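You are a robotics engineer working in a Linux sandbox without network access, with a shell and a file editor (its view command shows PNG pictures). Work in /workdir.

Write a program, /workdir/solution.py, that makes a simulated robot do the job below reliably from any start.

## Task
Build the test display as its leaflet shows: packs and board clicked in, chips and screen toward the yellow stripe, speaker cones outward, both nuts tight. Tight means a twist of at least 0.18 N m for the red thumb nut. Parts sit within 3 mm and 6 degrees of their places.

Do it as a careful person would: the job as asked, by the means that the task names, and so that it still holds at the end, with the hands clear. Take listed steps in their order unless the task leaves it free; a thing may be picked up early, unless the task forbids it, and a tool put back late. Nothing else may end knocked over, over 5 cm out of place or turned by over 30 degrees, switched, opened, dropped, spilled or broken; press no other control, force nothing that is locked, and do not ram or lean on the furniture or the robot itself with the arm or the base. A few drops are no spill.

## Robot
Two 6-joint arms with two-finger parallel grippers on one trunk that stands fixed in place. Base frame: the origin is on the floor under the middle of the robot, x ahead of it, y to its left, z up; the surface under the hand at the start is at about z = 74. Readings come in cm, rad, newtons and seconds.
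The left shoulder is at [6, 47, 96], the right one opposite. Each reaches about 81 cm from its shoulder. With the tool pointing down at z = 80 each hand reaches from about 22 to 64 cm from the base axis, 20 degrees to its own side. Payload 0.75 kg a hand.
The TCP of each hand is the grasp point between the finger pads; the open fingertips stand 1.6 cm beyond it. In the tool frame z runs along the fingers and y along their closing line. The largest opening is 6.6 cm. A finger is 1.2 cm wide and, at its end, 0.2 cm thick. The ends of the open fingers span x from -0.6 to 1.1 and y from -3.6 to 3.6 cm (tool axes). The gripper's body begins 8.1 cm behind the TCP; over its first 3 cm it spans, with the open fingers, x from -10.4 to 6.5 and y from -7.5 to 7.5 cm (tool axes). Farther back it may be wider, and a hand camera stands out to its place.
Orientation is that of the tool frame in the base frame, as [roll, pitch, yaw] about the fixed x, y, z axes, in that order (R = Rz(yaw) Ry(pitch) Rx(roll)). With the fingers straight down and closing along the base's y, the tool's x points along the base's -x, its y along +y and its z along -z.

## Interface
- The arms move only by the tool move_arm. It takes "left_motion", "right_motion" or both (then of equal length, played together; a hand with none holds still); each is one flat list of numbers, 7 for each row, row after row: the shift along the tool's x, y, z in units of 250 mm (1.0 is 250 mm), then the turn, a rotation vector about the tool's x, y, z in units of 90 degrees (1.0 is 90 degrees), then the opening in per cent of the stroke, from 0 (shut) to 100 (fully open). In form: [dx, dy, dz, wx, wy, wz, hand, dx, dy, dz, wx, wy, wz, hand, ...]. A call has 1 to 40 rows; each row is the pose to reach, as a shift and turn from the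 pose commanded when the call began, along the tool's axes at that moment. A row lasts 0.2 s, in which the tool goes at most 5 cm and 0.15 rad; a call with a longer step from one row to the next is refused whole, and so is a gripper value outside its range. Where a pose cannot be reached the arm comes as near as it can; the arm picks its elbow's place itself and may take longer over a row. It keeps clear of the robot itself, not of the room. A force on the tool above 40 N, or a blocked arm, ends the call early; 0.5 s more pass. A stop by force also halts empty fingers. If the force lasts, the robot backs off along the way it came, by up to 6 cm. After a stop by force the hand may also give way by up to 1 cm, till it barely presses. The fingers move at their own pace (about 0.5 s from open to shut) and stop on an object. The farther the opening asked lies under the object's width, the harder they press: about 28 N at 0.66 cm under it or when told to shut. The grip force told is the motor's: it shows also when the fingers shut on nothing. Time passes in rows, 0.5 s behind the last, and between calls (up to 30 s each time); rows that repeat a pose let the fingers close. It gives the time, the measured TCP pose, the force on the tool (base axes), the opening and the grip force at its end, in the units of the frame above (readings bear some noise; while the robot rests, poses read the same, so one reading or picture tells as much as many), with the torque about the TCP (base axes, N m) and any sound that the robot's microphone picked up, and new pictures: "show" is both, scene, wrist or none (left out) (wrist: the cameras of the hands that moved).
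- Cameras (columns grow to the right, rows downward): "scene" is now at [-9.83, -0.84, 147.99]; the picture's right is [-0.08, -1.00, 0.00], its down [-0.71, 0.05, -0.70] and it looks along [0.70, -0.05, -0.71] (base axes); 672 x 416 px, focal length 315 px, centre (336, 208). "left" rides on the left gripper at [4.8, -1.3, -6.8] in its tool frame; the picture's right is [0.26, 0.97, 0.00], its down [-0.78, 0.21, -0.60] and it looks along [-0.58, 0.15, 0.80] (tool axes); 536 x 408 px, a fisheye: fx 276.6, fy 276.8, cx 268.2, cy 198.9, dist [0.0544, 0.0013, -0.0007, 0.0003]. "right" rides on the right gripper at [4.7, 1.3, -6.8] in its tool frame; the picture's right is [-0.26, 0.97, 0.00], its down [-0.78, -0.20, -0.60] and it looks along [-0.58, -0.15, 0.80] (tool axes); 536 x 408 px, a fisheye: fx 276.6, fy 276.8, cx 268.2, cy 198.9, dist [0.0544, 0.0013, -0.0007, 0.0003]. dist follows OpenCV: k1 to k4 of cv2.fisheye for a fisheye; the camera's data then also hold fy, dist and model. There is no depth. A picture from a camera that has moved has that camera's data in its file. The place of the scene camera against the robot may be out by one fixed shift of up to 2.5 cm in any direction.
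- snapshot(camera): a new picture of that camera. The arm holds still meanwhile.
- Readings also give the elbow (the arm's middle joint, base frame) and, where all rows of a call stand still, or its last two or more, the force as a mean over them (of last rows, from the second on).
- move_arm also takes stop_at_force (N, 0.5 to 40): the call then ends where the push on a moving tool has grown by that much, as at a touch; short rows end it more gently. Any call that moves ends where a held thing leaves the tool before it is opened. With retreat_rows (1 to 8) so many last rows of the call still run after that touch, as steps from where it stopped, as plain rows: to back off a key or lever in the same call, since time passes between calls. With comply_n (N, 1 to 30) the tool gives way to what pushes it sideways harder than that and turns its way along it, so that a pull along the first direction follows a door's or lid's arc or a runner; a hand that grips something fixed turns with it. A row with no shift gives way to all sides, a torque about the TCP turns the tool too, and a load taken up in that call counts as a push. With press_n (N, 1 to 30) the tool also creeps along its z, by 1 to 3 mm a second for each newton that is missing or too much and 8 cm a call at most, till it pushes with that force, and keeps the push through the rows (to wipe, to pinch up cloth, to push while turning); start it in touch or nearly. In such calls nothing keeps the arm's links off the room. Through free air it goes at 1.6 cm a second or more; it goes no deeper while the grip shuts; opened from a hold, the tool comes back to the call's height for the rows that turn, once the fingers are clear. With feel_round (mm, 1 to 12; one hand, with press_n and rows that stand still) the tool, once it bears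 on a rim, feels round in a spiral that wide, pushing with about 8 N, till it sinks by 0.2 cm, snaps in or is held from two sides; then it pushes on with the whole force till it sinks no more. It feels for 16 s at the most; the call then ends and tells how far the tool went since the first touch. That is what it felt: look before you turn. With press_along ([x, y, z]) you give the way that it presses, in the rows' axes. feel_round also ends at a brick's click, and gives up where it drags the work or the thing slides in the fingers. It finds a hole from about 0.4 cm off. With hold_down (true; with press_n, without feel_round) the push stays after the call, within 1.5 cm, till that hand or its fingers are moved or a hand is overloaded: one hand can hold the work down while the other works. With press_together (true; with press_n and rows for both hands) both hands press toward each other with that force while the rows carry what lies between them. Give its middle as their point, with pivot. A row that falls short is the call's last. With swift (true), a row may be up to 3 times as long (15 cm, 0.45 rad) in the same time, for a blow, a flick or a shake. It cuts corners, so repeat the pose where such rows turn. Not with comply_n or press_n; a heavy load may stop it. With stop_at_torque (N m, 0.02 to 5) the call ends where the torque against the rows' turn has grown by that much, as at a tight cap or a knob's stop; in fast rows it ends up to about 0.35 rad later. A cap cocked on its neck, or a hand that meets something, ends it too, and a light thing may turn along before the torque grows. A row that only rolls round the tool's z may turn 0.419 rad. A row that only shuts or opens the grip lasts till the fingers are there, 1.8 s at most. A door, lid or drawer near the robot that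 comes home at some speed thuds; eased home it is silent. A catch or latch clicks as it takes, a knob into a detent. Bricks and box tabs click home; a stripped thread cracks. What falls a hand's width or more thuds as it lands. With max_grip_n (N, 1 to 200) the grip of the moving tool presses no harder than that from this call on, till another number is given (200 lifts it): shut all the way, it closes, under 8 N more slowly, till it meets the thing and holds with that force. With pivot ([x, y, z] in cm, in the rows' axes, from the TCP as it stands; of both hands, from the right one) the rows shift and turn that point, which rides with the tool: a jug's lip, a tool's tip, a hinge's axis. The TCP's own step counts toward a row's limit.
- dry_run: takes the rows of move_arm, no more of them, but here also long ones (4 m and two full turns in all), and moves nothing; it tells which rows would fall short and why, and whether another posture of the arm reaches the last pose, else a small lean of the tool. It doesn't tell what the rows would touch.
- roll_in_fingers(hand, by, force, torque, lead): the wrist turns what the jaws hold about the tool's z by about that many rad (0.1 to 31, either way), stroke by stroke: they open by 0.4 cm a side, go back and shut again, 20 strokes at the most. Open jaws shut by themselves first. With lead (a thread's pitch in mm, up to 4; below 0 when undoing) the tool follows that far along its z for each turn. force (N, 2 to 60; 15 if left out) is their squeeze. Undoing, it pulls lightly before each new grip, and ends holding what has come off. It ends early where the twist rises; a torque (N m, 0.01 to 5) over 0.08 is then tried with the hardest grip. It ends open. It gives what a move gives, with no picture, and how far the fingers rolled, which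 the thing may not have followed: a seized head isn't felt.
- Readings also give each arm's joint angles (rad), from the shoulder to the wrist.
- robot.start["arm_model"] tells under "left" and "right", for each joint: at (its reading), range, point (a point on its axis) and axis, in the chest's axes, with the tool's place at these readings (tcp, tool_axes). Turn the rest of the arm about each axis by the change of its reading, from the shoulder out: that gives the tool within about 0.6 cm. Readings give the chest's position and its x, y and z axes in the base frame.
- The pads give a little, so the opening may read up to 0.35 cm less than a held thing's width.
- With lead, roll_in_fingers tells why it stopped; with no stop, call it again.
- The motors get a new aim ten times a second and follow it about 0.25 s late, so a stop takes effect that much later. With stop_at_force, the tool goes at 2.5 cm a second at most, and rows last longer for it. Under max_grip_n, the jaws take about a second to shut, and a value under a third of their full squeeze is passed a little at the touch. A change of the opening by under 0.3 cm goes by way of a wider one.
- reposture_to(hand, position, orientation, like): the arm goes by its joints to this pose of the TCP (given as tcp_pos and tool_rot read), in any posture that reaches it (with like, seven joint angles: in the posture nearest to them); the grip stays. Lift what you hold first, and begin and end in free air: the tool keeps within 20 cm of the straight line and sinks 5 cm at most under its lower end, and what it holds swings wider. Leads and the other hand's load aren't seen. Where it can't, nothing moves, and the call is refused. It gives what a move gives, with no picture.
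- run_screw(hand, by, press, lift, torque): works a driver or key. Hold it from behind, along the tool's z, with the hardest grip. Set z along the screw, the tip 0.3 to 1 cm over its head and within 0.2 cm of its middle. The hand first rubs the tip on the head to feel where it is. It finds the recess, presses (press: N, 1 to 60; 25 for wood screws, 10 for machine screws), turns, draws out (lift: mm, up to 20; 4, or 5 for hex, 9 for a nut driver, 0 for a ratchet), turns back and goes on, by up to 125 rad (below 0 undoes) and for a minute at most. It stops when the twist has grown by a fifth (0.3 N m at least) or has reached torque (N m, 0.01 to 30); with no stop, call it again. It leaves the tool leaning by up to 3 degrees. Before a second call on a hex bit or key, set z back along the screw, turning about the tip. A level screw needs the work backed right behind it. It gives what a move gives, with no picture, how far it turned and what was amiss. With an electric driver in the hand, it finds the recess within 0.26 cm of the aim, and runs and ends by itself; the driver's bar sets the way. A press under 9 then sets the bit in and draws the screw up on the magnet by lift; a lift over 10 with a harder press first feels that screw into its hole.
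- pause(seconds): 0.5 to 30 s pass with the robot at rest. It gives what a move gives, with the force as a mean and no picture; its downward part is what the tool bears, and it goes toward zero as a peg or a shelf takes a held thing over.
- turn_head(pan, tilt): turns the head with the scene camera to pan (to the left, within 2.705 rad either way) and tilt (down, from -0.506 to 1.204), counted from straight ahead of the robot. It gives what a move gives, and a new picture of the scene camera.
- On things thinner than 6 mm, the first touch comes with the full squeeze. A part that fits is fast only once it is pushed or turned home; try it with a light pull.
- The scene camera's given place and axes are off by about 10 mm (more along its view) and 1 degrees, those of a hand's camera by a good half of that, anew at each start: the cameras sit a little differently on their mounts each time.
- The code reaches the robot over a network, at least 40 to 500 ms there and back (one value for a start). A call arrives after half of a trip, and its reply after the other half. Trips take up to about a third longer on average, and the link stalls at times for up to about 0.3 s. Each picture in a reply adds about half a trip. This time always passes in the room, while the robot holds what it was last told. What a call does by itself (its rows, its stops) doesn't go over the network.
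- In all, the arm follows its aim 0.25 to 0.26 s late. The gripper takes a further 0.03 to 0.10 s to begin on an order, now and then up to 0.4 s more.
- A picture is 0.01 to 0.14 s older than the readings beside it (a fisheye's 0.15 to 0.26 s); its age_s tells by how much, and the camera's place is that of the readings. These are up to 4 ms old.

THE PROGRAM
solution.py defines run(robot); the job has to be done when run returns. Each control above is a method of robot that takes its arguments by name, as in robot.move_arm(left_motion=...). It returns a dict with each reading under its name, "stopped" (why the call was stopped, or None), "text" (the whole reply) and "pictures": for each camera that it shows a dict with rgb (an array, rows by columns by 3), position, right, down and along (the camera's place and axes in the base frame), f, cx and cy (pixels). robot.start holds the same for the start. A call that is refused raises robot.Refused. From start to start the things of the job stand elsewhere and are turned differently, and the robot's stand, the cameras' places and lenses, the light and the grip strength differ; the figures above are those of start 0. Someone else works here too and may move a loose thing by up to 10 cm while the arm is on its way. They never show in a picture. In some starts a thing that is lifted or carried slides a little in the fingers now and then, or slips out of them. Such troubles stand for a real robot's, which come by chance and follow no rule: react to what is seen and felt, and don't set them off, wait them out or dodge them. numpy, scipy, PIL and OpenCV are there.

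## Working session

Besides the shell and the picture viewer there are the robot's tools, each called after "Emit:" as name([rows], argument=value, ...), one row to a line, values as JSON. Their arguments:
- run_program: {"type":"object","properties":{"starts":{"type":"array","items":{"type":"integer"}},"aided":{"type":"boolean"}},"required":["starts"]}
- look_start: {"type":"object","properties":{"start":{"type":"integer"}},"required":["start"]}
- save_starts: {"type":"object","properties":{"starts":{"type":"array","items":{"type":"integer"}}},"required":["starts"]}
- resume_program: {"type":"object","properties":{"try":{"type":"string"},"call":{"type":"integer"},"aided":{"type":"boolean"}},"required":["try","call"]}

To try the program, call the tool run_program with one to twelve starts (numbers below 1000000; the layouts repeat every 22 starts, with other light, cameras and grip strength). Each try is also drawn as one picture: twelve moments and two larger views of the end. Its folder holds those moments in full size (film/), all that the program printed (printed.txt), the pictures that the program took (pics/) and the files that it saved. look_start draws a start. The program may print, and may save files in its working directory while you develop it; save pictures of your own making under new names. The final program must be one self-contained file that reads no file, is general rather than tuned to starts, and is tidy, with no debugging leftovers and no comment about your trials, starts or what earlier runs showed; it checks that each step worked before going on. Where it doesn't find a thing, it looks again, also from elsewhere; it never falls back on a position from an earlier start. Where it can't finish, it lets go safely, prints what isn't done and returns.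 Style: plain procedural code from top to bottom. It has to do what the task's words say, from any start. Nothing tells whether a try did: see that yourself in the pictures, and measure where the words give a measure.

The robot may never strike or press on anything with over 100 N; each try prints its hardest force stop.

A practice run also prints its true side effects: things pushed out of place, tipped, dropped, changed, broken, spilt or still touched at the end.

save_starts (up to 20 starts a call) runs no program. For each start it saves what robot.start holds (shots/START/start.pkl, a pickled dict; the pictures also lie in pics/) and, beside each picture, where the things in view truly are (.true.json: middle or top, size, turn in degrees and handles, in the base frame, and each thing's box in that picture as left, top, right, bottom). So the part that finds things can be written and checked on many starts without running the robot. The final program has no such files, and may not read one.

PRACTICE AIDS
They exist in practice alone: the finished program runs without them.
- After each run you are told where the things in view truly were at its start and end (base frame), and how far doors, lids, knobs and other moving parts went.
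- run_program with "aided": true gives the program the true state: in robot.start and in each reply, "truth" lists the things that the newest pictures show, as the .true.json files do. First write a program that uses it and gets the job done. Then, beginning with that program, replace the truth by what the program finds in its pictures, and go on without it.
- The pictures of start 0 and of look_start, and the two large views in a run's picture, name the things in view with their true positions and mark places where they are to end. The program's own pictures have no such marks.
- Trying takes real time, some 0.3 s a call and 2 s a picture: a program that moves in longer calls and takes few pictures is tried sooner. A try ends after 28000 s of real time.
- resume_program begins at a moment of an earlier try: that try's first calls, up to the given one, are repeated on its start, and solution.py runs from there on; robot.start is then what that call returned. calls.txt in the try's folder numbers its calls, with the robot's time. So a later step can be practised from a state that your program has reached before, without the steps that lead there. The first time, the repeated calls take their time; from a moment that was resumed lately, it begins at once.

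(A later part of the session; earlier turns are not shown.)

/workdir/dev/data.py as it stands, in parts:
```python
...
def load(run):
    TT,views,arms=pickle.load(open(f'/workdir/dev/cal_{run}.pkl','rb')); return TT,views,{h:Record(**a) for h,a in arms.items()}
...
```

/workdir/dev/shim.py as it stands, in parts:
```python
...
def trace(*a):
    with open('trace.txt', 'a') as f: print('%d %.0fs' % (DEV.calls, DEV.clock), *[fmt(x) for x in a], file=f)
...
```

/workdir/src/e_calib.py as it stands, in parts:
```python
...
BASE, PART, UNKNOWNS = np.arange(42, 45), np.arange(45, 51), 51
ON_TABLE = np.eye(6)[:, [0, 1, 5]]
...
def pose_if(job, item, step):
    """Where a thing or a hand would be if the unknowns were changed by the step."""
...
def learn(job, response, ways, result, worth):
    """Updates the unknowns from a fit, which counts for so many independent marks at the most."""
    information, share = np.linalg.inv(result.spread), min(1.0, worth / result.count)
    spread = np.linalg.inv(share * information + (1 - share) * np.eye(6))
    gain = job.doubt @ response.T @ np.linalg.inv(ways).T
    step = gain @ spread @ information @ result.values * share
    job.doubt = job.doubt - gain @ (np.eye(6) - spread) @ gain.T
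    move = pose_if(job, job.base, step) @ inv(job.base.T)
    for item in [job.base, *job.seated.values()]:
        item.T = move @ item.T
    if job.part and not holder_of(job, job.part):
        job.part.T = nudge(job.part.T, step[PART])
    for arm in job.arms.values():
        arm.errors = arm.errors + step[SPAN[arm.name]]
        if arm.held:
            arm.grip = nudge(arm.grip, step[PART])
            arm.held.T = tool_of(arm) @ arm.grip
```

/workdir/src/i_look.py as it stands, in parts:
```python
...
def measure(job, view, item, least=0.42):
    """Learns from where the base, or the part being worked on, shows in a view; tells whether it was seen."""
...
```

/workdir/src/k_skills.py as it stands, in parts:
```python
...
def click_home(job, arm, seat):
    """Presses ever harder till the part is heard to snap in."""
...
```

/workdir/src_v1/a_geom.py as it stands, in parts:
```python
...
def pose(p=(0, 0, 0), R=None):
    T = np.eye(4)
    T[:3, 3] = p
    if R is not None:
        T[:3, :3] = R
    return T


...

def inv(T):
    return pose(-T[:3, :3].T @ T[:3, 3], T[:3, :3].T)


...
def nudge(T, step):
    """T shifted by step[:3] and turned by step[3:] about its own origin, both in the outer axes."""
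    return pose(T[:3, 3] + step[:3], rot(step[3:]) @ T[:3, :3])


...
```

Emit:
run_program(starts=[1,2,11,9])

```text
start 1: the program ran to its end; ended at 410 s after 226 calls; force stops 0; side effects: none; picture: runs/011_start1/film.png
truly, at the start (base frame, cm): screen panel middle [31.6, 23.0, 78.6], turned -93.0 degrees; back wall middle [52.6, 21.8, 78.6], turned -93.0 degrees; display lid middle [56.3, -1.8, 76.7], turned -113.0 degrees; slotted post middle [51.9, -16.8, 78.8], turned -88.0 degrees; slotted post middle [52.2, -23.8, 78.8], turned -88.0 degrees; slotted post middle [57.4, -16.6, 78.8], turned -88.0 degrees; slotted post middle [57.7, -23.6, 78.8], turned -88.0 degrees; speaker plate middle [46.1, 26.2, 78.6], turned -93.0 degrees; speaker plate middle [45.7, 18.1, 78.6], turned -93.0 degrees; driver board middle [38.3, 22.6, 77.9], turned -93.0 degrees; battery pack middle [44.4, -16.9, 77.9], turned -88.0 degrees; red thumb nut middle [38.3, -19.3, 75.3], turned -13.0 degrees; battery pack middle [44.7, -24.1, 77.9], turned -88.0 degrees; red thumb nut middle [39.2, -26.3, 75.3], turned -139.0 degrees; display base middle [40.5, 0.5, 79.8], turned -90.0 degrees; post board middle [47.1, -20.4, 75.2], turned -88.0 degrees
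truly, at the end (base frame, cm): screen panel middle [31.6, 23.0, 78.6], turned -93.0 degrees; back wall middle [52.5, 21.8, 78.6], turned -93.0 degrees; display lid middle [56.3, -1.8, 76.7], turned -113.0 degrees; slotted post middle [51.9, -16.8, 78.8], turned -88.0 degrees; slotted post middle [52.1, -23.8, 78.8], turned -88.0 degrees; slotted post middle [57.4, -16.6, 78.8], turned -88.0 degrees; slotted post middle [57.6, -23.6, 78.8], turned -88.0 degrees; speaker plate middle [46.1, 26.3, 78.6], turned -93.0 degrees; speaker plate middle [45.7, 18.1, 78.6], turned -93.0 degrees; driver board middle [37.8, 3.7, 75.7], turned -139.0 degrees; battery pack middle [44.7, 3.0, 78.6], turned -103.0 degrees; red thumb nut middle [38.3, -19.3, 75.3], turned -13.0 degrees; battery pack middle [43.4, -2.1, 78.6], turned -104.0 degrees; red thumb nut middle [39.2, -26.3, 75.3], turned -139.0 degrees; display base middle [43.0, 0.7, 79.8], turned -103.0 degrees; lid rest middle [56.3, -1.8, 74.7], turned -113.0 degrees
[('left pack', 0), ('right pack', 'FAIL'), ('driver board', 'FAIL')]

start 2: the program crashed; ended at 244 s after 170 calls; force stops 4, the hardest at 40 N; side effects: mo pack1 is still touched; picture: runs/011_start2/film.png
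truly, at the start (base frame, cm): screen panel middle [30.6, 19.4, 78.6], turned -92.0 degrees; back wall middle [51.6, 18.8, 78.6], turned -92.0 degrees; display lid middle [56.5, 0.5, 76.7], turned -78.0 degrees; slotted post middle [53.1, -15.2, 78.8], turned -85.0 degrees; slotted post middle [53.8, -22.1, 78.8], turned -85.0 degrees; slotted post middle [58.6, -14.7, 78.8], turned -85.0 degrees; slotted post middle [59.3, -21.6, 78.8], turned -85.0 degrees; speaker plate middle [45.1, 23.1, 78.6], turned -92.0 degrees; speaker plate middle [44.9, 14.9, 78.6], turned -92.0 degrees; driver board middle [37.4, 19.2, 77.9], turned -92.0 degrees; battery pack middle [45.6, -15.8, 77.9], turned -85.0 degrees; red thumb nut middle [39.0, -15.3, 75.3], turned 102.0 degrees; battery pack middle [46.3, -23.0, 77.9], turned -85.0 degrees; red thumb nut middle [39.3, -23.5, 75.3], turned 95.0 degrees; display base middle [40.5, 0.5, 79.8], turned -90.0 degrees; panel rack middle [41.1, 19.1, 74.8], turned -92.0 degrees
truly, at the end (base frame, cm): screen panel middle [30.6, 19.4, 78.6], turned -92.0 degrees; back wall middle [51.6, 18.8, 78.6], turned -92.0 degrees; display lid middle [56.5, 0.5, 76.7], turned -78.0 degrees; slotted post middle [53.0, -15.3, 78.8], turned -85.0 degrees; slotted post middle [53.7, -22.2, 78.8], turned -85.0 degrees; slotted post middle [58.5, -14.8, 78.8], turned -85.0 degrees; slotted post middle [59.1, -21.7, 78.8], turned -85.0 degrees; speaker plate middle [45.1, 23.1, 78.6], turned -92.0 degrees; speaker plate middle [44.9, 14.9, 78.6], turned -92.0 degrees; driver board middle [37.4, 19.2, 77.9], turned -92.0 degrees; battery pack middle [46.1, 3.2, 76.1], turned -85.0 degrees; red thumb nut middle [38.9, -15.4, 75.3], turned 101.0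 degrees; battery pack middle [39.4, -1.2, 80.4], turned -123.0 degrees; red thumb nut middle [39.2, -23.6, 75.3], turned 95.0 degrees; display base middle [39.5, 0.7, 79.8], turned -85.0 degrees; lid rest middle [56.5, 0.5, 74.7], turned -78.0 degrees
Traceback (most recent call last):
  File "solution.py", line 1391, in run
    res.append((label,put(job,arm,part,move)))
                      ~~~^^^^^^^^^^^^^^^^^^^
  File "solution.py", line 1354, in put
    ok=enter_on_rods(job,arm,seat) if kind.foot is None else enter_by_corner(job,arm,seat,corner)
                                                             ~~~~~~~~~~~~~~~^^^^^^^^^^^^^^^^^^^^^
  File "solution.py", line 1213, in enter_by_corner
    if not hover(job, arm, seat @ corner_pose(kind, corner, -0.5, 1, 1), foot):
           ~~~~~^^^^^^^^^^^^^^^^^^^^^^^^^^^^^^^^^^^^^^^^^^^^^^^^^^^^^^^^^^^^^^
  File "solution.py", line 1190, in hover
    settle(job, arm, job.base.T @ place @ inv(arm.grip), apply(arm.grip, point), 0.3, 0.4)
    ~~~~~~^^^^^^^^^^^^^^^^^^^^^^^^^^^^^^^^^^^^^^^^^^^^^^^^^^^^^^^^^^^^^^^^^^^^^^^^^^^^^^^^
  File "solution.py", line 882, in settle
    off, twist = apply(goal, point) - apply(T, point), gap(T, goal)[3:]
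                                                       ~~~^^^^^^^^^
  File "solution.py", line 57, in gap
    return np.r_[B[:3, 3] - A[:3, 3], rotvec(B[:3, :3] @ A[:3, :3].T)]
                                      ~~~~~~^^^^^^^^^^^^^^^^^^^^^^^^^
  File "solution.py", line 23, in rotvec
    return Rotation.from_matrix(R[:3, :3]).as_rotvec()
           ~~~~~~~~~~~~~~~~~~~~^^^^^^^^^^^
  File "scipy/spatial/transform/_rotation.pyx", line 1143, in scipy.spatial.transform._rotation.Rotation.from_matrix
ValueError: Non-positive determinant (left-handed or null coordinate frame) in rotation matrix 0: [[-0.05 -0.07 -0.  ]
 [ 0.57  0.84  0.01]
 [ 0.08 -0.07  0.99]].

start 11: the program ran to its end; ended at 193 s after 107 calls; force stops 0; side effects: none; picture: runs/011_start11/film.png
truly, at the start (base frame, cm): screen panel middle [30.9, 18.0, 78.6], turned -95.0 degrees; back wall middle [51.8, 16.3, 78.6], turned -95.0 degrees; display lid middle [51.9, -6.5, 76.7], turned -82.0 degrees; slotted post middle [49.5, -20.2, 78.8], turned -89.0 degrees; slotted post middle [49.7, -27.2, 78.8], turned -89.0 degrees; slotted post middle [55.0, -20.1, 78.8], turned -89.0 degrees; slotted post middle [55.1, -27.1, 78.8], turned -89.0 degrees; speaker plate middle [45.6, 20.9, 78.6], turned -95.0 degrees; speaker plate middle [44.9, 12.7, 78.6], turned -95.0 degrees; driver board middle [37.6, 17.5, 77.9], turned -95.0 degrees; battery pack middle [42.0, -20.3, 77.9], turned -89.0 degrees; red thumb nut middle [32.8, -22.0, 75.3], turned -15.0 degrees; battery pack middle [42.2, -27.5, 77.9], turned -89.0 degrees; red thumb nut middle [37.8, -29.4, 75.3], turned 109.0 degrees; display base middle [35.5, -4.5, 79.8], turned -90.0 degrees; panel rack middle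 [41.4, 17.1, 74.8], turned -95.0 degrees
truly, at the end (base frame, cm): screen panel middle [30.9, 18.0, 78.6], turned -95.0 degrees; back wall middle [38.5, -4.4, 79.8], turned -90.0 degrees; display lid middle [51.9, -6.5, 76.7], turned -82.0 degrees; slotted post middle [49.5, -20.2, 78.8], turned -89.0 degrees; slotted post middle [38.5, -11.3, 79.5], turned 1.0 degrees; slotted post middle [55.0, -20.1, 78.8], turned -89.0 degrees; slotted post middle [38.5, 2.3, 79.5], turned 0.0 degrees; speaker plate middle [45.5, 20.9, 78.6], turned -95.0 degrees; speaker plate middle [44.8, 12.7, 78.6], turned -95.0 degrees; driver board middle [37.6, 17.5, 77.9], turned -95.0 degrees; battery pack middle [42.0, -20.3, 77.9], turned -89.0 degrees; red thumb nut middle [32.8, -22.0, 75.3], turned -15.0 degrees; battery pack middle [42.1, -27.5, 77.9], turned -89.0 degrees; red thumb nut middle [37.8, -29.4, 75.3], turned 109.0 degrees; display base middle [35.5, -4.5, 79.8], turned -90.0 degrees; lid rest middle [51.9, -6.5, 74.7], turned -82.0 degrees
[('back left post', 0), ('back right post', 1), ('back wall', 0)]

start 9: the simulator could not run this start; take another
```

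```bash
cd /workdir && python3 - <<'EOF'
s=open('/workdir/src/e_calib.py').read()
s=s.replace("    move = pose_if(job, job.base, step) @ inv(job.base.T)\n","    centre = pose(job.base.T[:3, 3])\n    move = nudge(centre, ON_TABLE @ step[BASE]) @ inv(centre)\n")
open('/workdir/src/e_calib.py','w').write(s)
s=open('/workdir/src/a_geom.py').read()
s=s.replace("""def inv(T):
    return pose(-T[:3, :3].T @ T[:3, 3], T[:3, :3].T)
""","""def inv(T):
    return np.linalg.inv(T)
""")
open('/workdir/src/a_geom.py','w').write(s)
EOF
sed -n '/CHECKPOINT calibrated/,$p' runs/011_start11/trace.txt | cut -c1-130; echo; sed -n '/CHECKPOINT calibrated/,$p' runs/011_start1/trace.txt | cut -c1-130 | head -50
```

```text
20 46s CHECKPOINT calibrated real 48 cpu 4
20 46s PART back left post right tilt 14.00 cost 0.93
23 53s measure base right 0.00 0 [0.00 0.00 0.00 0.00 0.00 0.00] UNSEEN
23 53s measure post right 0.50 152 [-2.12 -0.66 -1.27 0.01 0.25 0.80] 
24 55s settle 0 [-0.61 -0.59 -1.16] [-0.19 -0.13 -0.01]
25 56s settle 0 [-0.14 -0.24 -1.22] [-0.08 -0.10 0.14]
26 58s gripped 1.90 [0.77 -0.13 0.11 -0.03 0.19 0.00]
27 60s lifted 1.90
29 68s settle 0 [0.71 3.18 8.40] [1.08 -0.42 0.29]
30 69s settle 1 [-0.12 -1.94 -1.28] [-0.15 -0.07 -0.13]
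31 69s measure base left 0.78 1114 [-0.02 -0.56 -0.30 0.03 -0.04 -0.01] 
32 69s measure base right 0.71 244 [0.32 -0.67 1.66 -0.10 -0.04 -0.16] 
32 69s measure post left 0.64 119 [-0.12 0.63 -0.03 -0.13 0.06 -0.04] 
32 69s hover 0 [2.85 0.34 -0.09] grip [-0.49 0.02 0.18 -0.01 0.12 0.01]
32 69s settle 0 [0.34 -2.85 0.09] [-0.04 -0.11 -0.22]
33 71s settle 1 [0.23 -0.17 -1.65] [0.20 -0.33 0.00]
33 71s hovering [0.17 0.23 4.65] [-0.20 0.33 -0.00]
34 74s sunk [-1.35 -0.30 -9.73] [-0.20 0.11 -0.35]
35 76s slid [0.14 -0.04 67.4] [-0.21 0.11 -0.43] 1.90
36 78s slid [-0.22 0.23 40.3] [-0.09 -0.11 -0.45] 1.90
37 80s slid [-0.03 0.42 12.6] [-0.21 0.22 -0.14] 1.90
38 82s slid [0.17 0.50 0.35] [0.02 0.11 -0.20] 1.90
38 82s ATTEMPT post 0 True
39 82s measure base left 0.72 1017 [0.41 0.09 -0.29 0.03 -0.04 0.06] 
40 82s measure base right 0.73 626 [-0.90 -0.01 -0.26 0.09 0.06 -0.03] 
40 82s measure post left 0.71 81 [-0.09 0.01 -0.65 -0.46 0.03 -0.02] 
40 82s seen [0.01 -0.15 -0.01] [-0.38 0.09 -0.22]
43 87s measure base left 0.73 1023 [0.12 -0.22 -0.39 0.04 -0.05 -0.07] 
43 87s measure post left 0.74 106 [-0.70 0.81 0.42 0.02 0.13 -0.34] 
43 87s RELEASED [0.33 0.04 0.09] [-0.04 0.05 -0.07] base [35.5 -4.47] 0.00
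43 87s CHECKPOINT back left post real 98 cpu 6
43 87s PART back right post right tilt 0.00 cost 0.04
46 95s measure base right 0.00 0 [0.00 0.00 0.00 0.00 0.00 0.00] UNSEEN
46 95s measure post right 0.47 125 [-1.97 -0.29 -0.38 -0.13 0.13 0.81] 
47 97s settle 0 [-0.01 -1.91 -2.04] [-0.01 0.04 -0.42]
48 99s settle 0 [0.57 -1.78 -0.75] [-0.02 0.28 -0.05]
49 100s settle 1 [-0.29 0.17 -0.67] [-0.02 0.17 0.18]
50 102s gripped 1.90 [0.46 0.36 0.47 0.02 0.17 -0.18]
51 104s lifted 1.90
53 111s settle 0 [-0.62 1.56 0.48] [0.12 0.01 0.02]
54 111s measure base left 0.77 1298 [-0.03 -0.01 1.09 0.04 0.15 0.02] 
55 111s measure base right 0.79 838 [-0.08 -0.16 0.12 -0.09 -0.01 0.01] 
55 111s measure post left 0.60 88 [-0.09 -0.29 -1.09 -0.57 -0.00 0.00] 
55 111s hover 0 [-1.80 -0.64 -1.52] grip [0.33 0.01 0.90 -0.01 0.54 -0.00]
55 111s settle 0 [-0.64 1.80 1.52] [0.65 0.00 0.02]
56 113s settle 1 [-0.24 1.52 1.92] [0.65 0.00 0.14]
57 114s settle 2 [0.80 0.58 0.44] [0.54 0.12 0.14]
57 114s hovering [-0.58 0.80 2.56] [-0.54 -0.12 -0.14]
58 117s sunk [2.66 -0.96 -1.36] [0.51 -0.38 0.10]
58 117s ATTEMPT post 0 False
59 117s measure base left 0.76 1295 [-0.20 0.23 0.49 0.04 0.17 0.02] 
60 117s measure base right 0.78 942 [-0.45 -0.37 -0.06 -0.10 0.09 0.06] 
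60 117s measure post left 0.58 89 [-0.10 -0.87 -0.62 -0.72 0.02 -0.05] 
60 117s seen [2.00 -0.93 102.3] [-0.10 -0.37 0.11]
62 120s settle 0 [-0.32 -0.92 -1.83] [0.21 -0.09 -0.26]
63 120s measure base left 0.77 1297 [-0.37 0.12 0.42 0.02 0.14 0.05] 
64 120s measure base right 0.79 879 [0.37 -0.01 -0.08 -0.10 -0.05 -0.02] 
64 120s measure post left 0.59 91 [-0.05 -0.00 -0.40 -0.04 -0.00 -0.06] 
64 120s hover 0 [0.83 -0.09 1.47] grip [0.02 0.01 0.35 -0.00 0.04 0.01]
64 120s settle 0 [-0.09 -0.83 -1.47] [0.24 -0.13 -0.26]
65 122s settle 1 [0.57 0.13 0.00] [0.36 -0.24 0.03]
65 122s hovering [-0.13 0.57 3.00] [-0.36 0.24 -0.03]
66 125s sunk [-1.41 0.16 -7.72] [-0.07 0.13 -0.01]
67 127s slid [0.94 -0.19 70.1] [0.25 0.00 -0.10] 1.90
68 129s slid [0.91 0.09 45.1] [0.35 0.05 -0.05] 1.90
69 132s slid [-0.01 0.15 18.4] [0.09 0.07 -0.22] 1.90
70 134s slid [0.10 0.92 0.25] [0.20 0.06 0.08] 1.90
70 134s ATTEMPT post 1 True
71 134s measure base left 0.76 1206 [-0.54 0.58 0.03 0.08 0.14 0.09] 
72 134s measure base right 0.69 905 [-0.62 -0.26 0.10 0.22 -0.01 0.07] 
72 134s measure post left 0.77 60 [-0.05 -0.35 -0.56 -0.27 0.02 0.01] 
72 134s seen [-0.39 0.09 0.05] [-0.15 0.08 -0.01]
75 138s measure base left 0.76 1211 [-0.08 0.08 0.09 0.07 0.14 0.06] 
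75 138s measure post left 0.76 87 [-0.18 -0.21 0.03 0.15 0.11 0.12] 
75 138s RELEASED [-0.27 0.21 0.06] [0.10 0.02 0.04] base [35.5 -4.43] 0.04
75 138s CHECKPOINT back right post real 167 cpu 9
75 138s PART back wall left tilt 21.00 cost 1.42
78 148s measure base left 0.74 218 [-0.12 0.53 0.69 -0.30 -0.12 -0.09] 
78 148s measure wall left 0.72 153 [0.71 6.81 3.54 0.27 -0.22 0.34] 
79 150s settle 0 [0.60 -0.74 0.34] [-0.08 -0.21 0.06]
80 152s settle 0 [-0.29 -0.48 -2.15] [-0.03 -0.21 -0.05]
81 153s settle 1 [1.07 -0.52 1.25] [-0.04 -0.31 -0.11]
82 155s gripped 0.44 [-0.84 1.33 -1.22 -0.14 -0.01 0.21]
83 156s lifted 0.44
85 161s settle 0 [-1.22 -4.48 1.82] [-0.06 -0.15 -0.25]
86 162s settle 1 [-1.61 0.15 -2.14] [0.38 0.08 -0.53]
87 162s measure base right 0.78 929 [1.14 -0.26 -1.53 0.05 -0.05 -0.04] 
88 162s measure base left 0.78 433 [-0.60 -0.51 -0.47 -0.03 0.05 -0.03] 
88 162s measure wall right 0.81 374 [0.57 -8.23 -1.43 -4.18 -0.41 -0.05] 
88 162s hover 0 [2.40 -8.25 -4.04] grip [-7.00 0.11 4.34 -0.13 -4.13 -0.09]
88 162s settle 0 [-2.99 8.38 3.33] [4.51 0.25 -0.05]
89 164s settle 1 [1.28 2.52 0.82] [0.48 0.21 0.64]
90 165s settle 2 [0.99 1.35 0.90] [0.35 -0.11 0.33]
91 165s measure base right 0.77 927 [0.27 0.96 -0.52 0.18 -0.02 0.01] 
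92 165s measure base left 0.79 552 [-0.22 -0.05 -0.20 -0.02 0.10 -0.04] 
92 165s measure wall right 0.76 346 [-0.10 0.39 0.03 0.08 -0.25 0.49] 
92 165s hover 1 [-1.19 -1.06 -0.71] grip [0.20 0.01 -0.02 -0.04 0.03 -0.07]
92 165s settle 0 [1.07 1.16 0.85] [0.35 -0.04 0.20]
93 167s settle 1 [0.68 0.85 0.92] [0.37 0.07 -0.05]
94 169s settle 2 [0.48 0.95 1.02] [0.37 0.07 -0.05]
95 170s settle 3 [0.07 0.49 1.11] [0.25 0.07 -0.06]
95 170s hovering [-1.73 -1.92 3.89] [-2.24 -9.08 0.08] 0.44
96 172s touched [-0.87 -0.75 -1.62] [-1.94 -8.82 0.13] 0.44
97 174s drawn [0.85 0.63 -5.07] [-1.62 -8.35 0.08] 0.44
98 177s upright [1.65 0.33 -6.44] [0.17 0.50 0.29] 0.44
99 181s sunk [1.47 0.67 -13.8] [0.19 0.60 -0.05] 0.44
100 183s slid [-1.36 0.75 40.1] [-0.03 0.20 -0.14] 0.44
101 185s slid [-0.88 0.52 13.2] [0.10 0.30 -0.09] 0.44
102 187s slid [-1.16 0.96 1.04] [0.21 0.30 -0.02] 0.44
102 187s ATTEMPT wall 0 True
103 187s measure base right 0.75 899 [-0.24 0.75 -0.59 0.11 0.01 0.02] 
104 187s measure base left 0.74 1040 [0.36 -0.50 0.17 0.08 -0.08 0.07] 
104 187s measure wall right 0.66 225 [-0.28 -0.43 -0.28 -0.18 0.11 0.24] 
104 187s seen [-1.08 0.99 0.72] [0.10 0.35 -0.02]
107 192s measure base right 0.78 540 [0.15 0.36 -0.58 0.01 0.05 0.03] 
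107 192s measure wall right 0.65 211 [-1.28 0.52 0.58 -0.02 0.88 -0.39] 
107 192s RELEASED [-0.72 0.85 0.47] [-0.04 0.33 -0.24] base [35.4 -4.43] 0.02
107 192s CHECKPOINT back wall real 229 cpu 11

20 53s CHECKPOINT calibrated real 53 cpu 4
20 53s PART left pack right tilt 14.00 cost 0.90
23 61s measure base right 0.80 950 [-1.06 -0.75 0.32 -0.05 0.08 0.06] 
23 61s measure pack right 0.75 141 [-0.79 -0.75 -0.68 0.10 0.59 -0.63] 
24 64s settle 0 [-2.49 -1.37 -1.61] [-0.21 0.62 -0.19]
25 65s settle 1 [0.50 -1.08 0.54] [-0.31 -0.04 0.08]
26 67s settle 0 [-0.41 -1.12 -0.92] [0.03 -0.21 -0.02]
27 69s gripped 1.92 [1.17 0.34 0.24 0.19 0.04 -0.14]
28 71s lifted 1.92
30 79s settle 0 [1.99 -0.37 -0.02] [-0.21 -0.25 -0.27]
31 79s measure base left 0.75 1090 [-0.29 -0.11 0.06 -0.01 0.36 0.05] 
32 79s measure base right 0.68 727 [-0.41 -0.36 0.94 -0.16 -0.22 -0.19] 
32 79s measure pack left 0.77 117 [1.19 0.09 -0.22 -0.31 -0.52 -0.11] 
32 79s hover 0 [-1.57 0.95 -0.46] grip [-0.42 -0.09 0.04 0.09 0.22 -0.02]
32 79s settle 0 [1.49 -1.00 0.62] [-0.01 -0.22 -0.30]
33 82s settle 1 [-0.47 1.46 3.24] [0.34 -0.28 0.47]
34 84s settle 2 [-0.36 0.84 2.11] [0.22 -0.21 -0.13]
34 84s hovering [-2.56 -1.66 2.89] [4.79 -8.79 0.13] 1.92
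35 86s touched [-2.30 -1.52 -1.44] [4.88 -8.80 -0.20] 1.92
36 89s drawn [0.21 0.58 -3.98] [4.35 -8.46 -0.21] 1.92
37 92s upright [0.21 0.66 -3.14] [-0.06 -0.08 -0.12] 1.92
38 96s sunk [-0.14 0.15 -3.22] [-0.07 0.02 -0.27] 1.92
39 97s heard: snap
39 97s pressed 8.00 [0.29 -0.51 0.61] [-0.36 0.20 -0.18] 1.92 [-9.8, -12.7, 9.1] True
40 99s ATTEMPT pack 0 True
41 99s measure base left 0.74 1080 [-0.67 0.36 0.10 0.13 0.29 0.15] 
42 99s measure base right 0.60 777 [0.35 -0.12 -0.52 0.12 0.32 0.06] 
42 99s measure pack left 0.76 102 [0.82 -0.15 -0.36 0.08 -0.32 -0.11] 
42 99s seen [0.08 -0.40 1.14] [-0.29 -0.02 -0.21]
45 105s measure base left 0.73 1084 [-0.56 0.06 0.16 0.07 0.21 0.02] 
45 105s measure pack left 0.75 126 [3.31 -1.57 -0.88 -0.32 -1.23 -0.20] 
45 105s RELEASED [1.05 -0.66 -0.24] [-0.05 -0.30 -0.01] base [40.5 0.50] 0.01
45 105s CHECKPOINT left pack real 112 cpu 6
45 105s PART right pack right tilt 0.00 cost 0.45
48 113s measure base right 0.79 911 [0.26 0.07 0.34 0.09 -0.03 -0.05] 
48 113s measure pack right 0.74 137 [-0.94 -2.49 0.21 -1.18 -0.01 -0.03] 
49 116s settle 0 [-0.18 0.66 0.80] [-0.04 0.09 0.23]
50 118s settle 0 [-0.84 -0.07 0.76] [0.04 0.04 0.04]
51 120s gripped 1.92 [-0.26 0.81 -1.23 -0.04 -0.22 0.07]
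52 121s lifted 1.92
54 129s settle 0 [2.02 0.53 0.35] [0.15 -0.34 0.03]
55 129s measure base left 0.79 1008 [-0.01 0.06 0.21 0.00 0.18 -0.07] 
56 129s measure base right 0.65 933 [-0.15 0.17 0.37 0.08 0.14 0.04] 
56 129s measure pack left 0.76 113 [0.60 1.40 -0.69 0.16 -0.18 0.05] 
56 129s hover 0 [-2.01 0.77 -1.04] grip [-1.48 -0.03 0.70 0.03 -0.22 -0.01]
56 129s settle 0 [1.83 -0.87 1.27] [-0.00 -0.23 -0.01]
57 132s settle 1 [0.55 1.25 3.37] [0.23 -0.37 -0.14]
58 133s settle 2 [-1.05 0.34 1.40] [-0.06 -0.07 0.17]
59 135s settle 3 [-0.09 -0.92 -1.99] [-0.52 -0.14 -0.01]
59 135s hovering [-2.29 -3.42 6.99] [5.52 -8.86 -0.04] 1.92
```

```bash
cd /workdir && python3 fv.py 011_start11 3 1.6 600 78 88 46 104 107 55_post
```

```text
6 tiles
```

View /workdir/v/m.png

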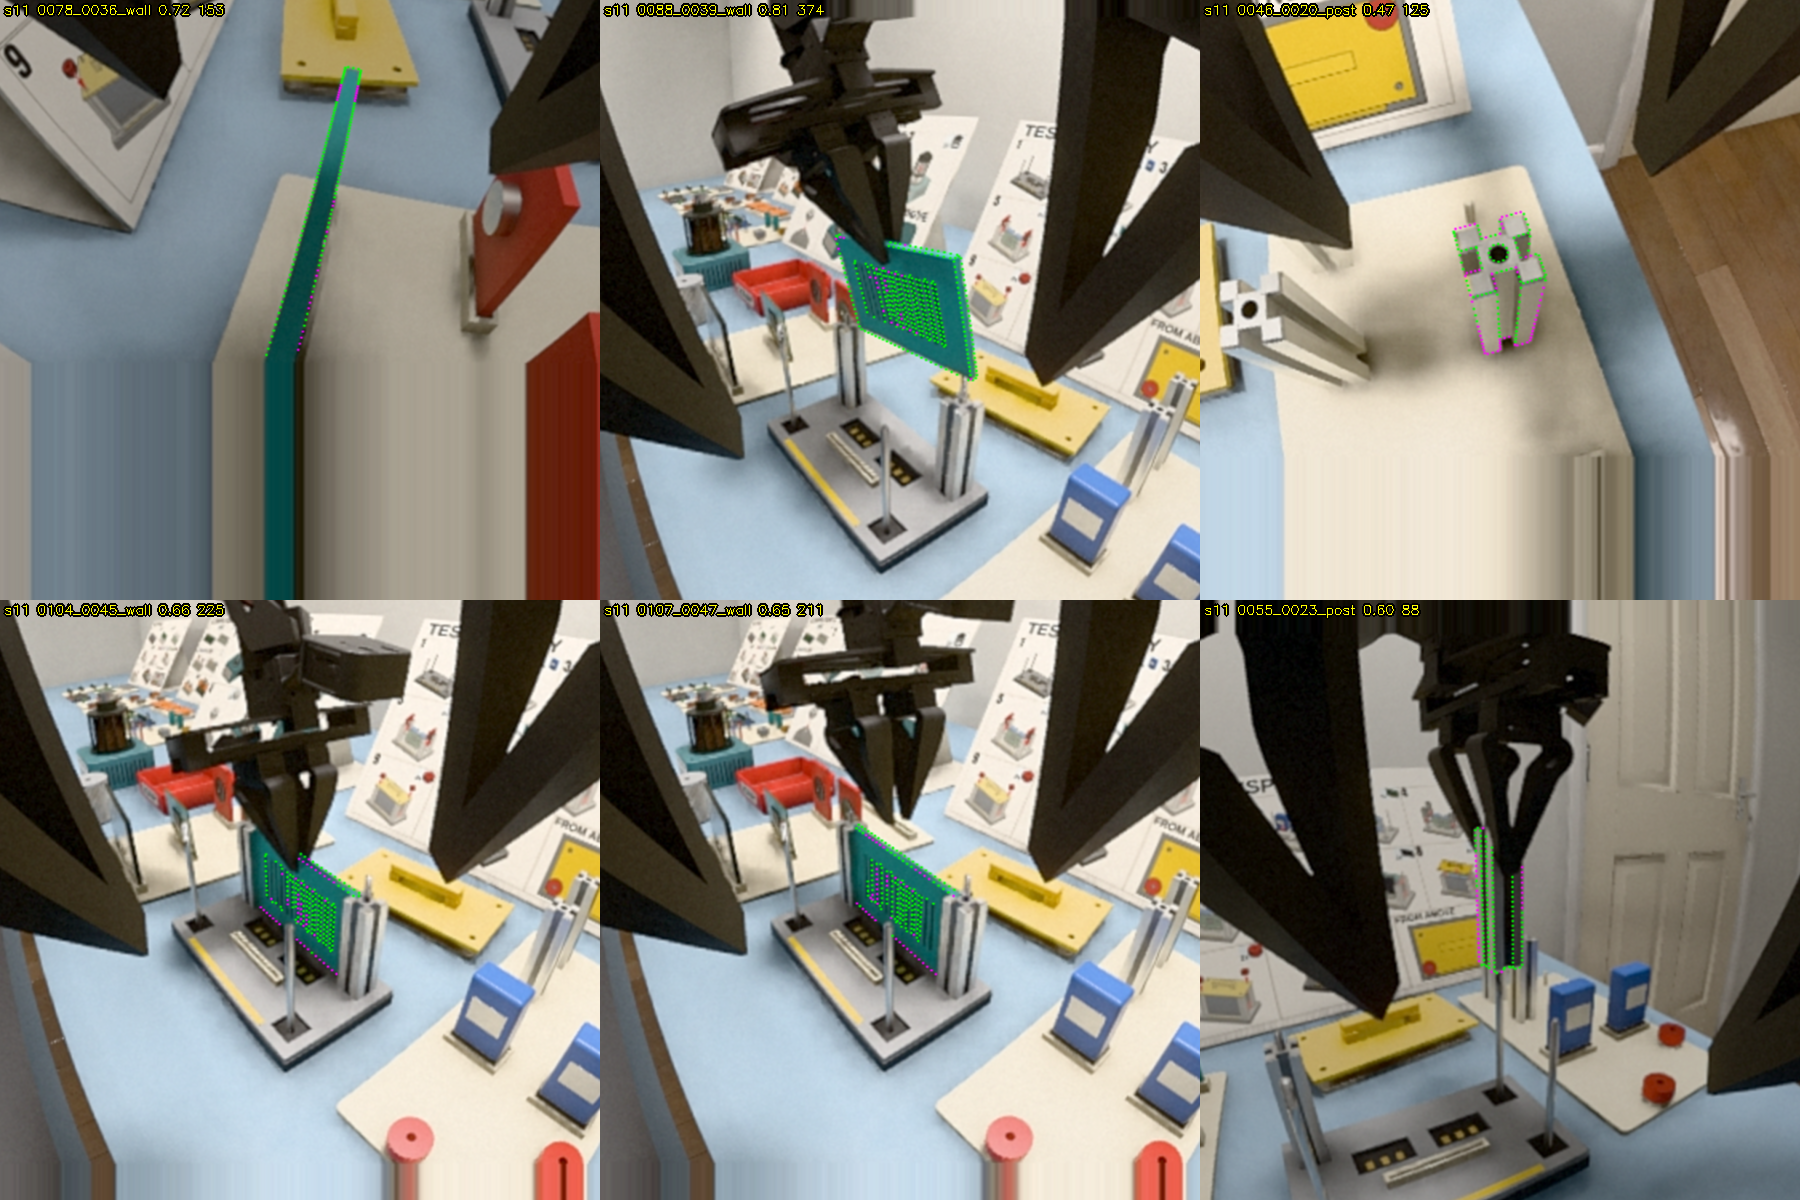

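```bash
cd /workdir
cat dev/data.py; sed -n 1,15p dev/t13.py; python3 - <<'EOF'
import pickle
for s in (3,12,14,17,18):
    L=pickle.load(open(f'/workdir/runs/006_start{s}/log.pkl','rb'))
    print(s,[ (x.get('tag') if isinstance(x,dict) else x[0]) for x in L][:60])
EOF
```

```text
from ba import *
NAMES={'screen panel':'screen','back wall':'wall','display lid':'lid','slotted post':'post','speaker plate':'speaker','driver board':'board','battery pack':'pack','red thumb nut':'nut','display base':'base','post board':'tray','panel rack':'rack','lid rest':'rest'}
def truth_things(tr):
    out=[]
    for x in tr:
        if x['name'] in NAMES:
            n=NAMES[x['name']]; c=x['centre']
            out.append((n,pose([c[0],c[1],c[2]-x['size'][2]/2 if n not in('tray','rack','base','rest') else 74],rot(EZ*(x['yaw']+90)*DEG)),x['tilt']))
    return out
if __name__=='__main__':
    B=base_shape(BP); D={}
    for run in ['005_start1','005_start2','005_start11','006_start3','006_start12','006_start14','006_start17','006_start18']:
        L=pickle.load(open(f'/workdir/runs/{run}/log.pkl','rb')); TT=truth_things(L[0][2]['truth'])
        for n,kw,r,m in L[1:]:
            for t in truth_things(r.get('truth',[])):
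                if t[0] in('tray','rack','rest') and not any(u[0]==t[0] for u in TT): TT.append(t)
        base=thing('base',B,[T for n,T,_ in TT if n=='base'][0]); views=[]; arms={}
        for h in HANDS:
            arm=arms[h]=make_arm(h,L[0][2]); pics=[(i,r,m['tag']) for i,(n,kw,r,m) in enumerate(L) if m and h in r.get('pictures',{})]; sc=[]
            for i,r,tag in sorted(pics,key=lambda p:p[2]!='base'):
                if tag in('open','gripper'): continue
                arm.q=inverse(h,read_pose(r,h)); v=make_view(r['pictures'][h]); v.T=tool_of(arm)@mount_of(arm); f=fingers(tool_of(arm),6.6)
                H,W=camera_doubt(arm); T0=v.T
                res=fit(v,[base],[f,table],[loose([v,f],W,v.T[:3,3])],search=6)
                if res.score>.55 and res.count>150: learn(arm,H,W,res); sc.append('%s%.1f'%('' if tag=='base' else '*',norm(gap(T0,v.T)[:3])*10))
            print(run,h,' '.join(sc))
            for i,r,tag in pics:
                if tag=='gripper': continue
                arm.q=inverse(h,read_pose(r,h)); p=r['pictures'][h]
                views.append(dict(i=i,h=h,tag=tag,pic=p,T=tool_of(arm)@mount_of(arm),tool=tool_of(arm),w=r[h+'_gripper_width'],q=arm.q,other=inverse('right',read_pose(r,'right'))))
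        pickle.dump((TT,views,{h:vars(a) for h,a in arms.items()}),open(f'/workdir/dev/cal_{run}.pkl','wb'))
def load(run):
    TT,views,arms=pickle.load(open(f'/workdir/dev/cal_{run}.pkl','rb')); return TT,views,{h:Record(**a) for h,a in arms.items()}
def getview(d):
    v=make_view(d['pic']); v.T=d['T'].copy(); return v
RUNS=['005_start1','005_start2','005_start11','006_start3','006_start12','006_start14','006_start17','006_start18']
def truth_job(s):
    st,tr=shot(s); TT=truth_things(tr)
    things=[thing(n,SHAPES[n],T@(shift(x=-.32) if n=='speaker' else shift(x=.1) if n=='board' else np.eye(4))) for n,T,t in TT if n in SHAPES]
    for t,(n,T,tilt) in zip(things,[x for x in TT if x[0] in SHAPES]): t.tilt=tilt
    if not any(t.name=='base' for t in things): things.append(thing('base',SHAPES['base'],pose({8:(40.5,.5,74),21:(40.5,10.5,74)}.get(s%22,(40.5,.5,74))))); things[-1].tilt=0
    base=[t for t in things if t.name=='base'][0]
    return Record(things=things,base=base,back=base.T[0,3]+22,arms={h:make_arm(h,st) for h in HANDS})
from data import *
t0=time.time()
for s in range(22):
    job=truth_job(s); job.things=[t for t in job.things if t.tilt<10]; out=[]; done=[]
    have=[t.name for t in job.things]
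    for label,kind,p,yaw in SEATS:
        seat=job.base.T@pose(p,rot(EZ*yaw*DEG)); K=KINDS[kind]
        c=[(best_move(job,t,t.T,seatings(kind,seat),job.arms.values(),K.draw+1,K.drop),t) for t in job.things if t.name==kind and not any(t is d for d in done)]
        if not c: out.append(kind[:2]+':--'); t=thing(kind,SHAPES[kind],seat); job.things.append(t); done.append(t); continue
        o,t=min(c,key=lambda x:x[0].cost if x[0] else 1e9)
        if o: G=o.grip.T; out.append('%s:%s%d(%.0f)'%(kind[:2],o.arm.name[0],round(np.arccos(-G[2,2])/DEG),o.cost))
        else: out.append(kind[:2]+':XXX')
        t.T=seat; done.append(t)
    print('%2d'%s,job.base.T[:2,3],' '.join(out))
print(time.time()-t0)
3 ['start', 'move_arm', 'move_arm', 'turn_head', 'move_arm', 'move_arm', 'move_arm', 'move_arm', 'move_arm', 'move_arm', 'move_arm', 'move_arm', 'move_arm', 'move_arm', 'move_arm', 'move_arm', 'move_arm', 'move_arm', 'move_arm', 'move_arm', 'move_arm', 'move_arm', 'move_arm', 'move_arm', 'move_arm', 'move_arm', 'move_arm', 'move_arm', 'move_arm', 'move_arm', 'move_arm', 'move_arm', 'move_arm', 'move_arm', 'move_arm', 'move_arm', 'move_arm', 'move_arm', 'move_arm', 'move_arm', 'move_arm', 'move_arm', 'move_arm', 'move_arm', 'move_arm', 'move_arm', 'move_arm', 'move_arm', 'move_arm', 'move_arm', 'move_arm', 'move_arm', 'move_arm', 'move_arm', 'move_arm', 'move_arm', 'move_arm', 'move_arm', 'move_arm', 'move_arm']
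12 ['start', 'move_arm', 'move_arm', 'turn_head', 'move_arm', 'move_arm', 'move_arm', 'move_arm', 'move_arm', 'move_arm', 'move_arm', 'move_arm', 'move_arm', 'move_arm', 'move_arm', 'move_arm', 'move_arm', 'move_arm', 'move_arm', 'move_arm', 'move_arm', 'move_arm', 'move_arm', 'move_arm', 'move_arm', 'move_arm', 'move_arm', 'move_arm', 'move_arm', 'move_arm', 'move_arm', 'move_arm', 'move_arm', 'move_arm', 'move_arm', 'move_arm', 'move_arm', 'move_arm', 'move_arm', 'move_arm', 'move_arm', 'move_arm', 'move_arm', 'move_arm', 'move_arm', 'move_arm', 'move_arm', 'move_arm', 'move_arm', 'move_arm', 'move_arm', 'move_arm', 'move_arm', 'move_arm', 'move_arm', 'move_arm', 'move_arm', 'move_arm', 'move_arm', 'move_arm']
14 ['start', 'move_arm', 'move_arm', 'turn_head', 'move_arm', 'move_arm', 'move_arm', 'move_arm', 'move_arm', 'move_arm', 'move_arm', 'move_arm', 'move_arm', 'move_arm', 'move_arm', 'move_arm', 'move_arm', 'move_arm', 'move_arm', 'move_arm', 'move_arm', 'move_arm', 'move_arm', 'move_arm', 'move_arm', 'move_arm', 'move_arm', 'move_arm', 'move_arm', 'move_arm', 'move_arm', 'move_arm', 'move_arm', 'move_arm', 'move_arm', 'move_arm', 'move_arm', 'move_arm', 'move_arm', 'move_arm', 'move_arm', 'move_arm', 'move_arm', 'move_arm', 'move_arm', 'move_arm', 'move_arm', 'move_arm', 'move_arm', 'move_arm', 'move_arm', 'move_arm', 'move_arm', 'move_arm', 'move_arm', 'move_arm', 'move_arm', 'move_arm', 'move_arm', 'move_arm']
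17 ['start', 'move_arm', 'move_arm', 'turn_head', 'move_arm', 'move_arm', 'move_arm', 'move_arm', 'move_arm', 'move_arm', 'move_arm', 'move_arm', 'move_arm', 'move_arm', 'move_arm', 'move_arm', 'move_arm', 'move_arm', 'move_arm', 'move_arm', 'move_arm', 'move_arm', 'move_arm', 'move_arm', 'move_arm', 'move_arm', 'move_arm', 'move_arm', 'move_arm', 'move_arm', 'move_arm', 'move_arm', 'move_arm', 'move_arm', 'move_arm', 'move_arm', 'move_arm', 'move_arm', 'move_arm', 'move_arm', 'move_arm', 'move_arm', 'move_arm', 'move_arm', 'move_arm', 'move_arm', 'move_arm', 'move_arm', 'move_arm', 'move_arm', 'move_arm', 'move_arm', 'move_arm', 'move_arm', 'move_arm', 'move_arm', 'move_arm', 'move_arm', 'move_arm', 'move_arm']
18 ['start', 'move_arm', 'move_arm', 'turn_head', 'move_arm', 'move_arm', 'move_arm', 'move_arm', 'move_arm', 'move_arm', 'move_arm', 'move_arm', 'move_arm', 'move_arm', 'move_arm', 'move_arm', 'move_arm', 'move_arm', 'move_arm', 'move_arm', 'move_arm', 'move_arm', 'move_arm', 'move_arm', 'move_arm', 'move_arm', 'move_arm', 'move_arm', 'move_arm', 'move_arm', 'move_arm', 'move_arm', 'move_arm', 'move_arm', 'move_arm', 'move_arm', 'move_arm', 'move_arm', 'move_arm', 'move_arm', 'move_arm', 'move_arm', 'move_arm', 'move_arm', 'move_arm', 'move_arm', 'move_arm', 'move_arm', 'move_arm', 'move_arm', 'move_arm', 'move_arm', 'move_arm', 'move_arm', 'move_arm', 'move_arm', 'move_arm', 'move_arm', 'move_arm', 'move_arm']
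```

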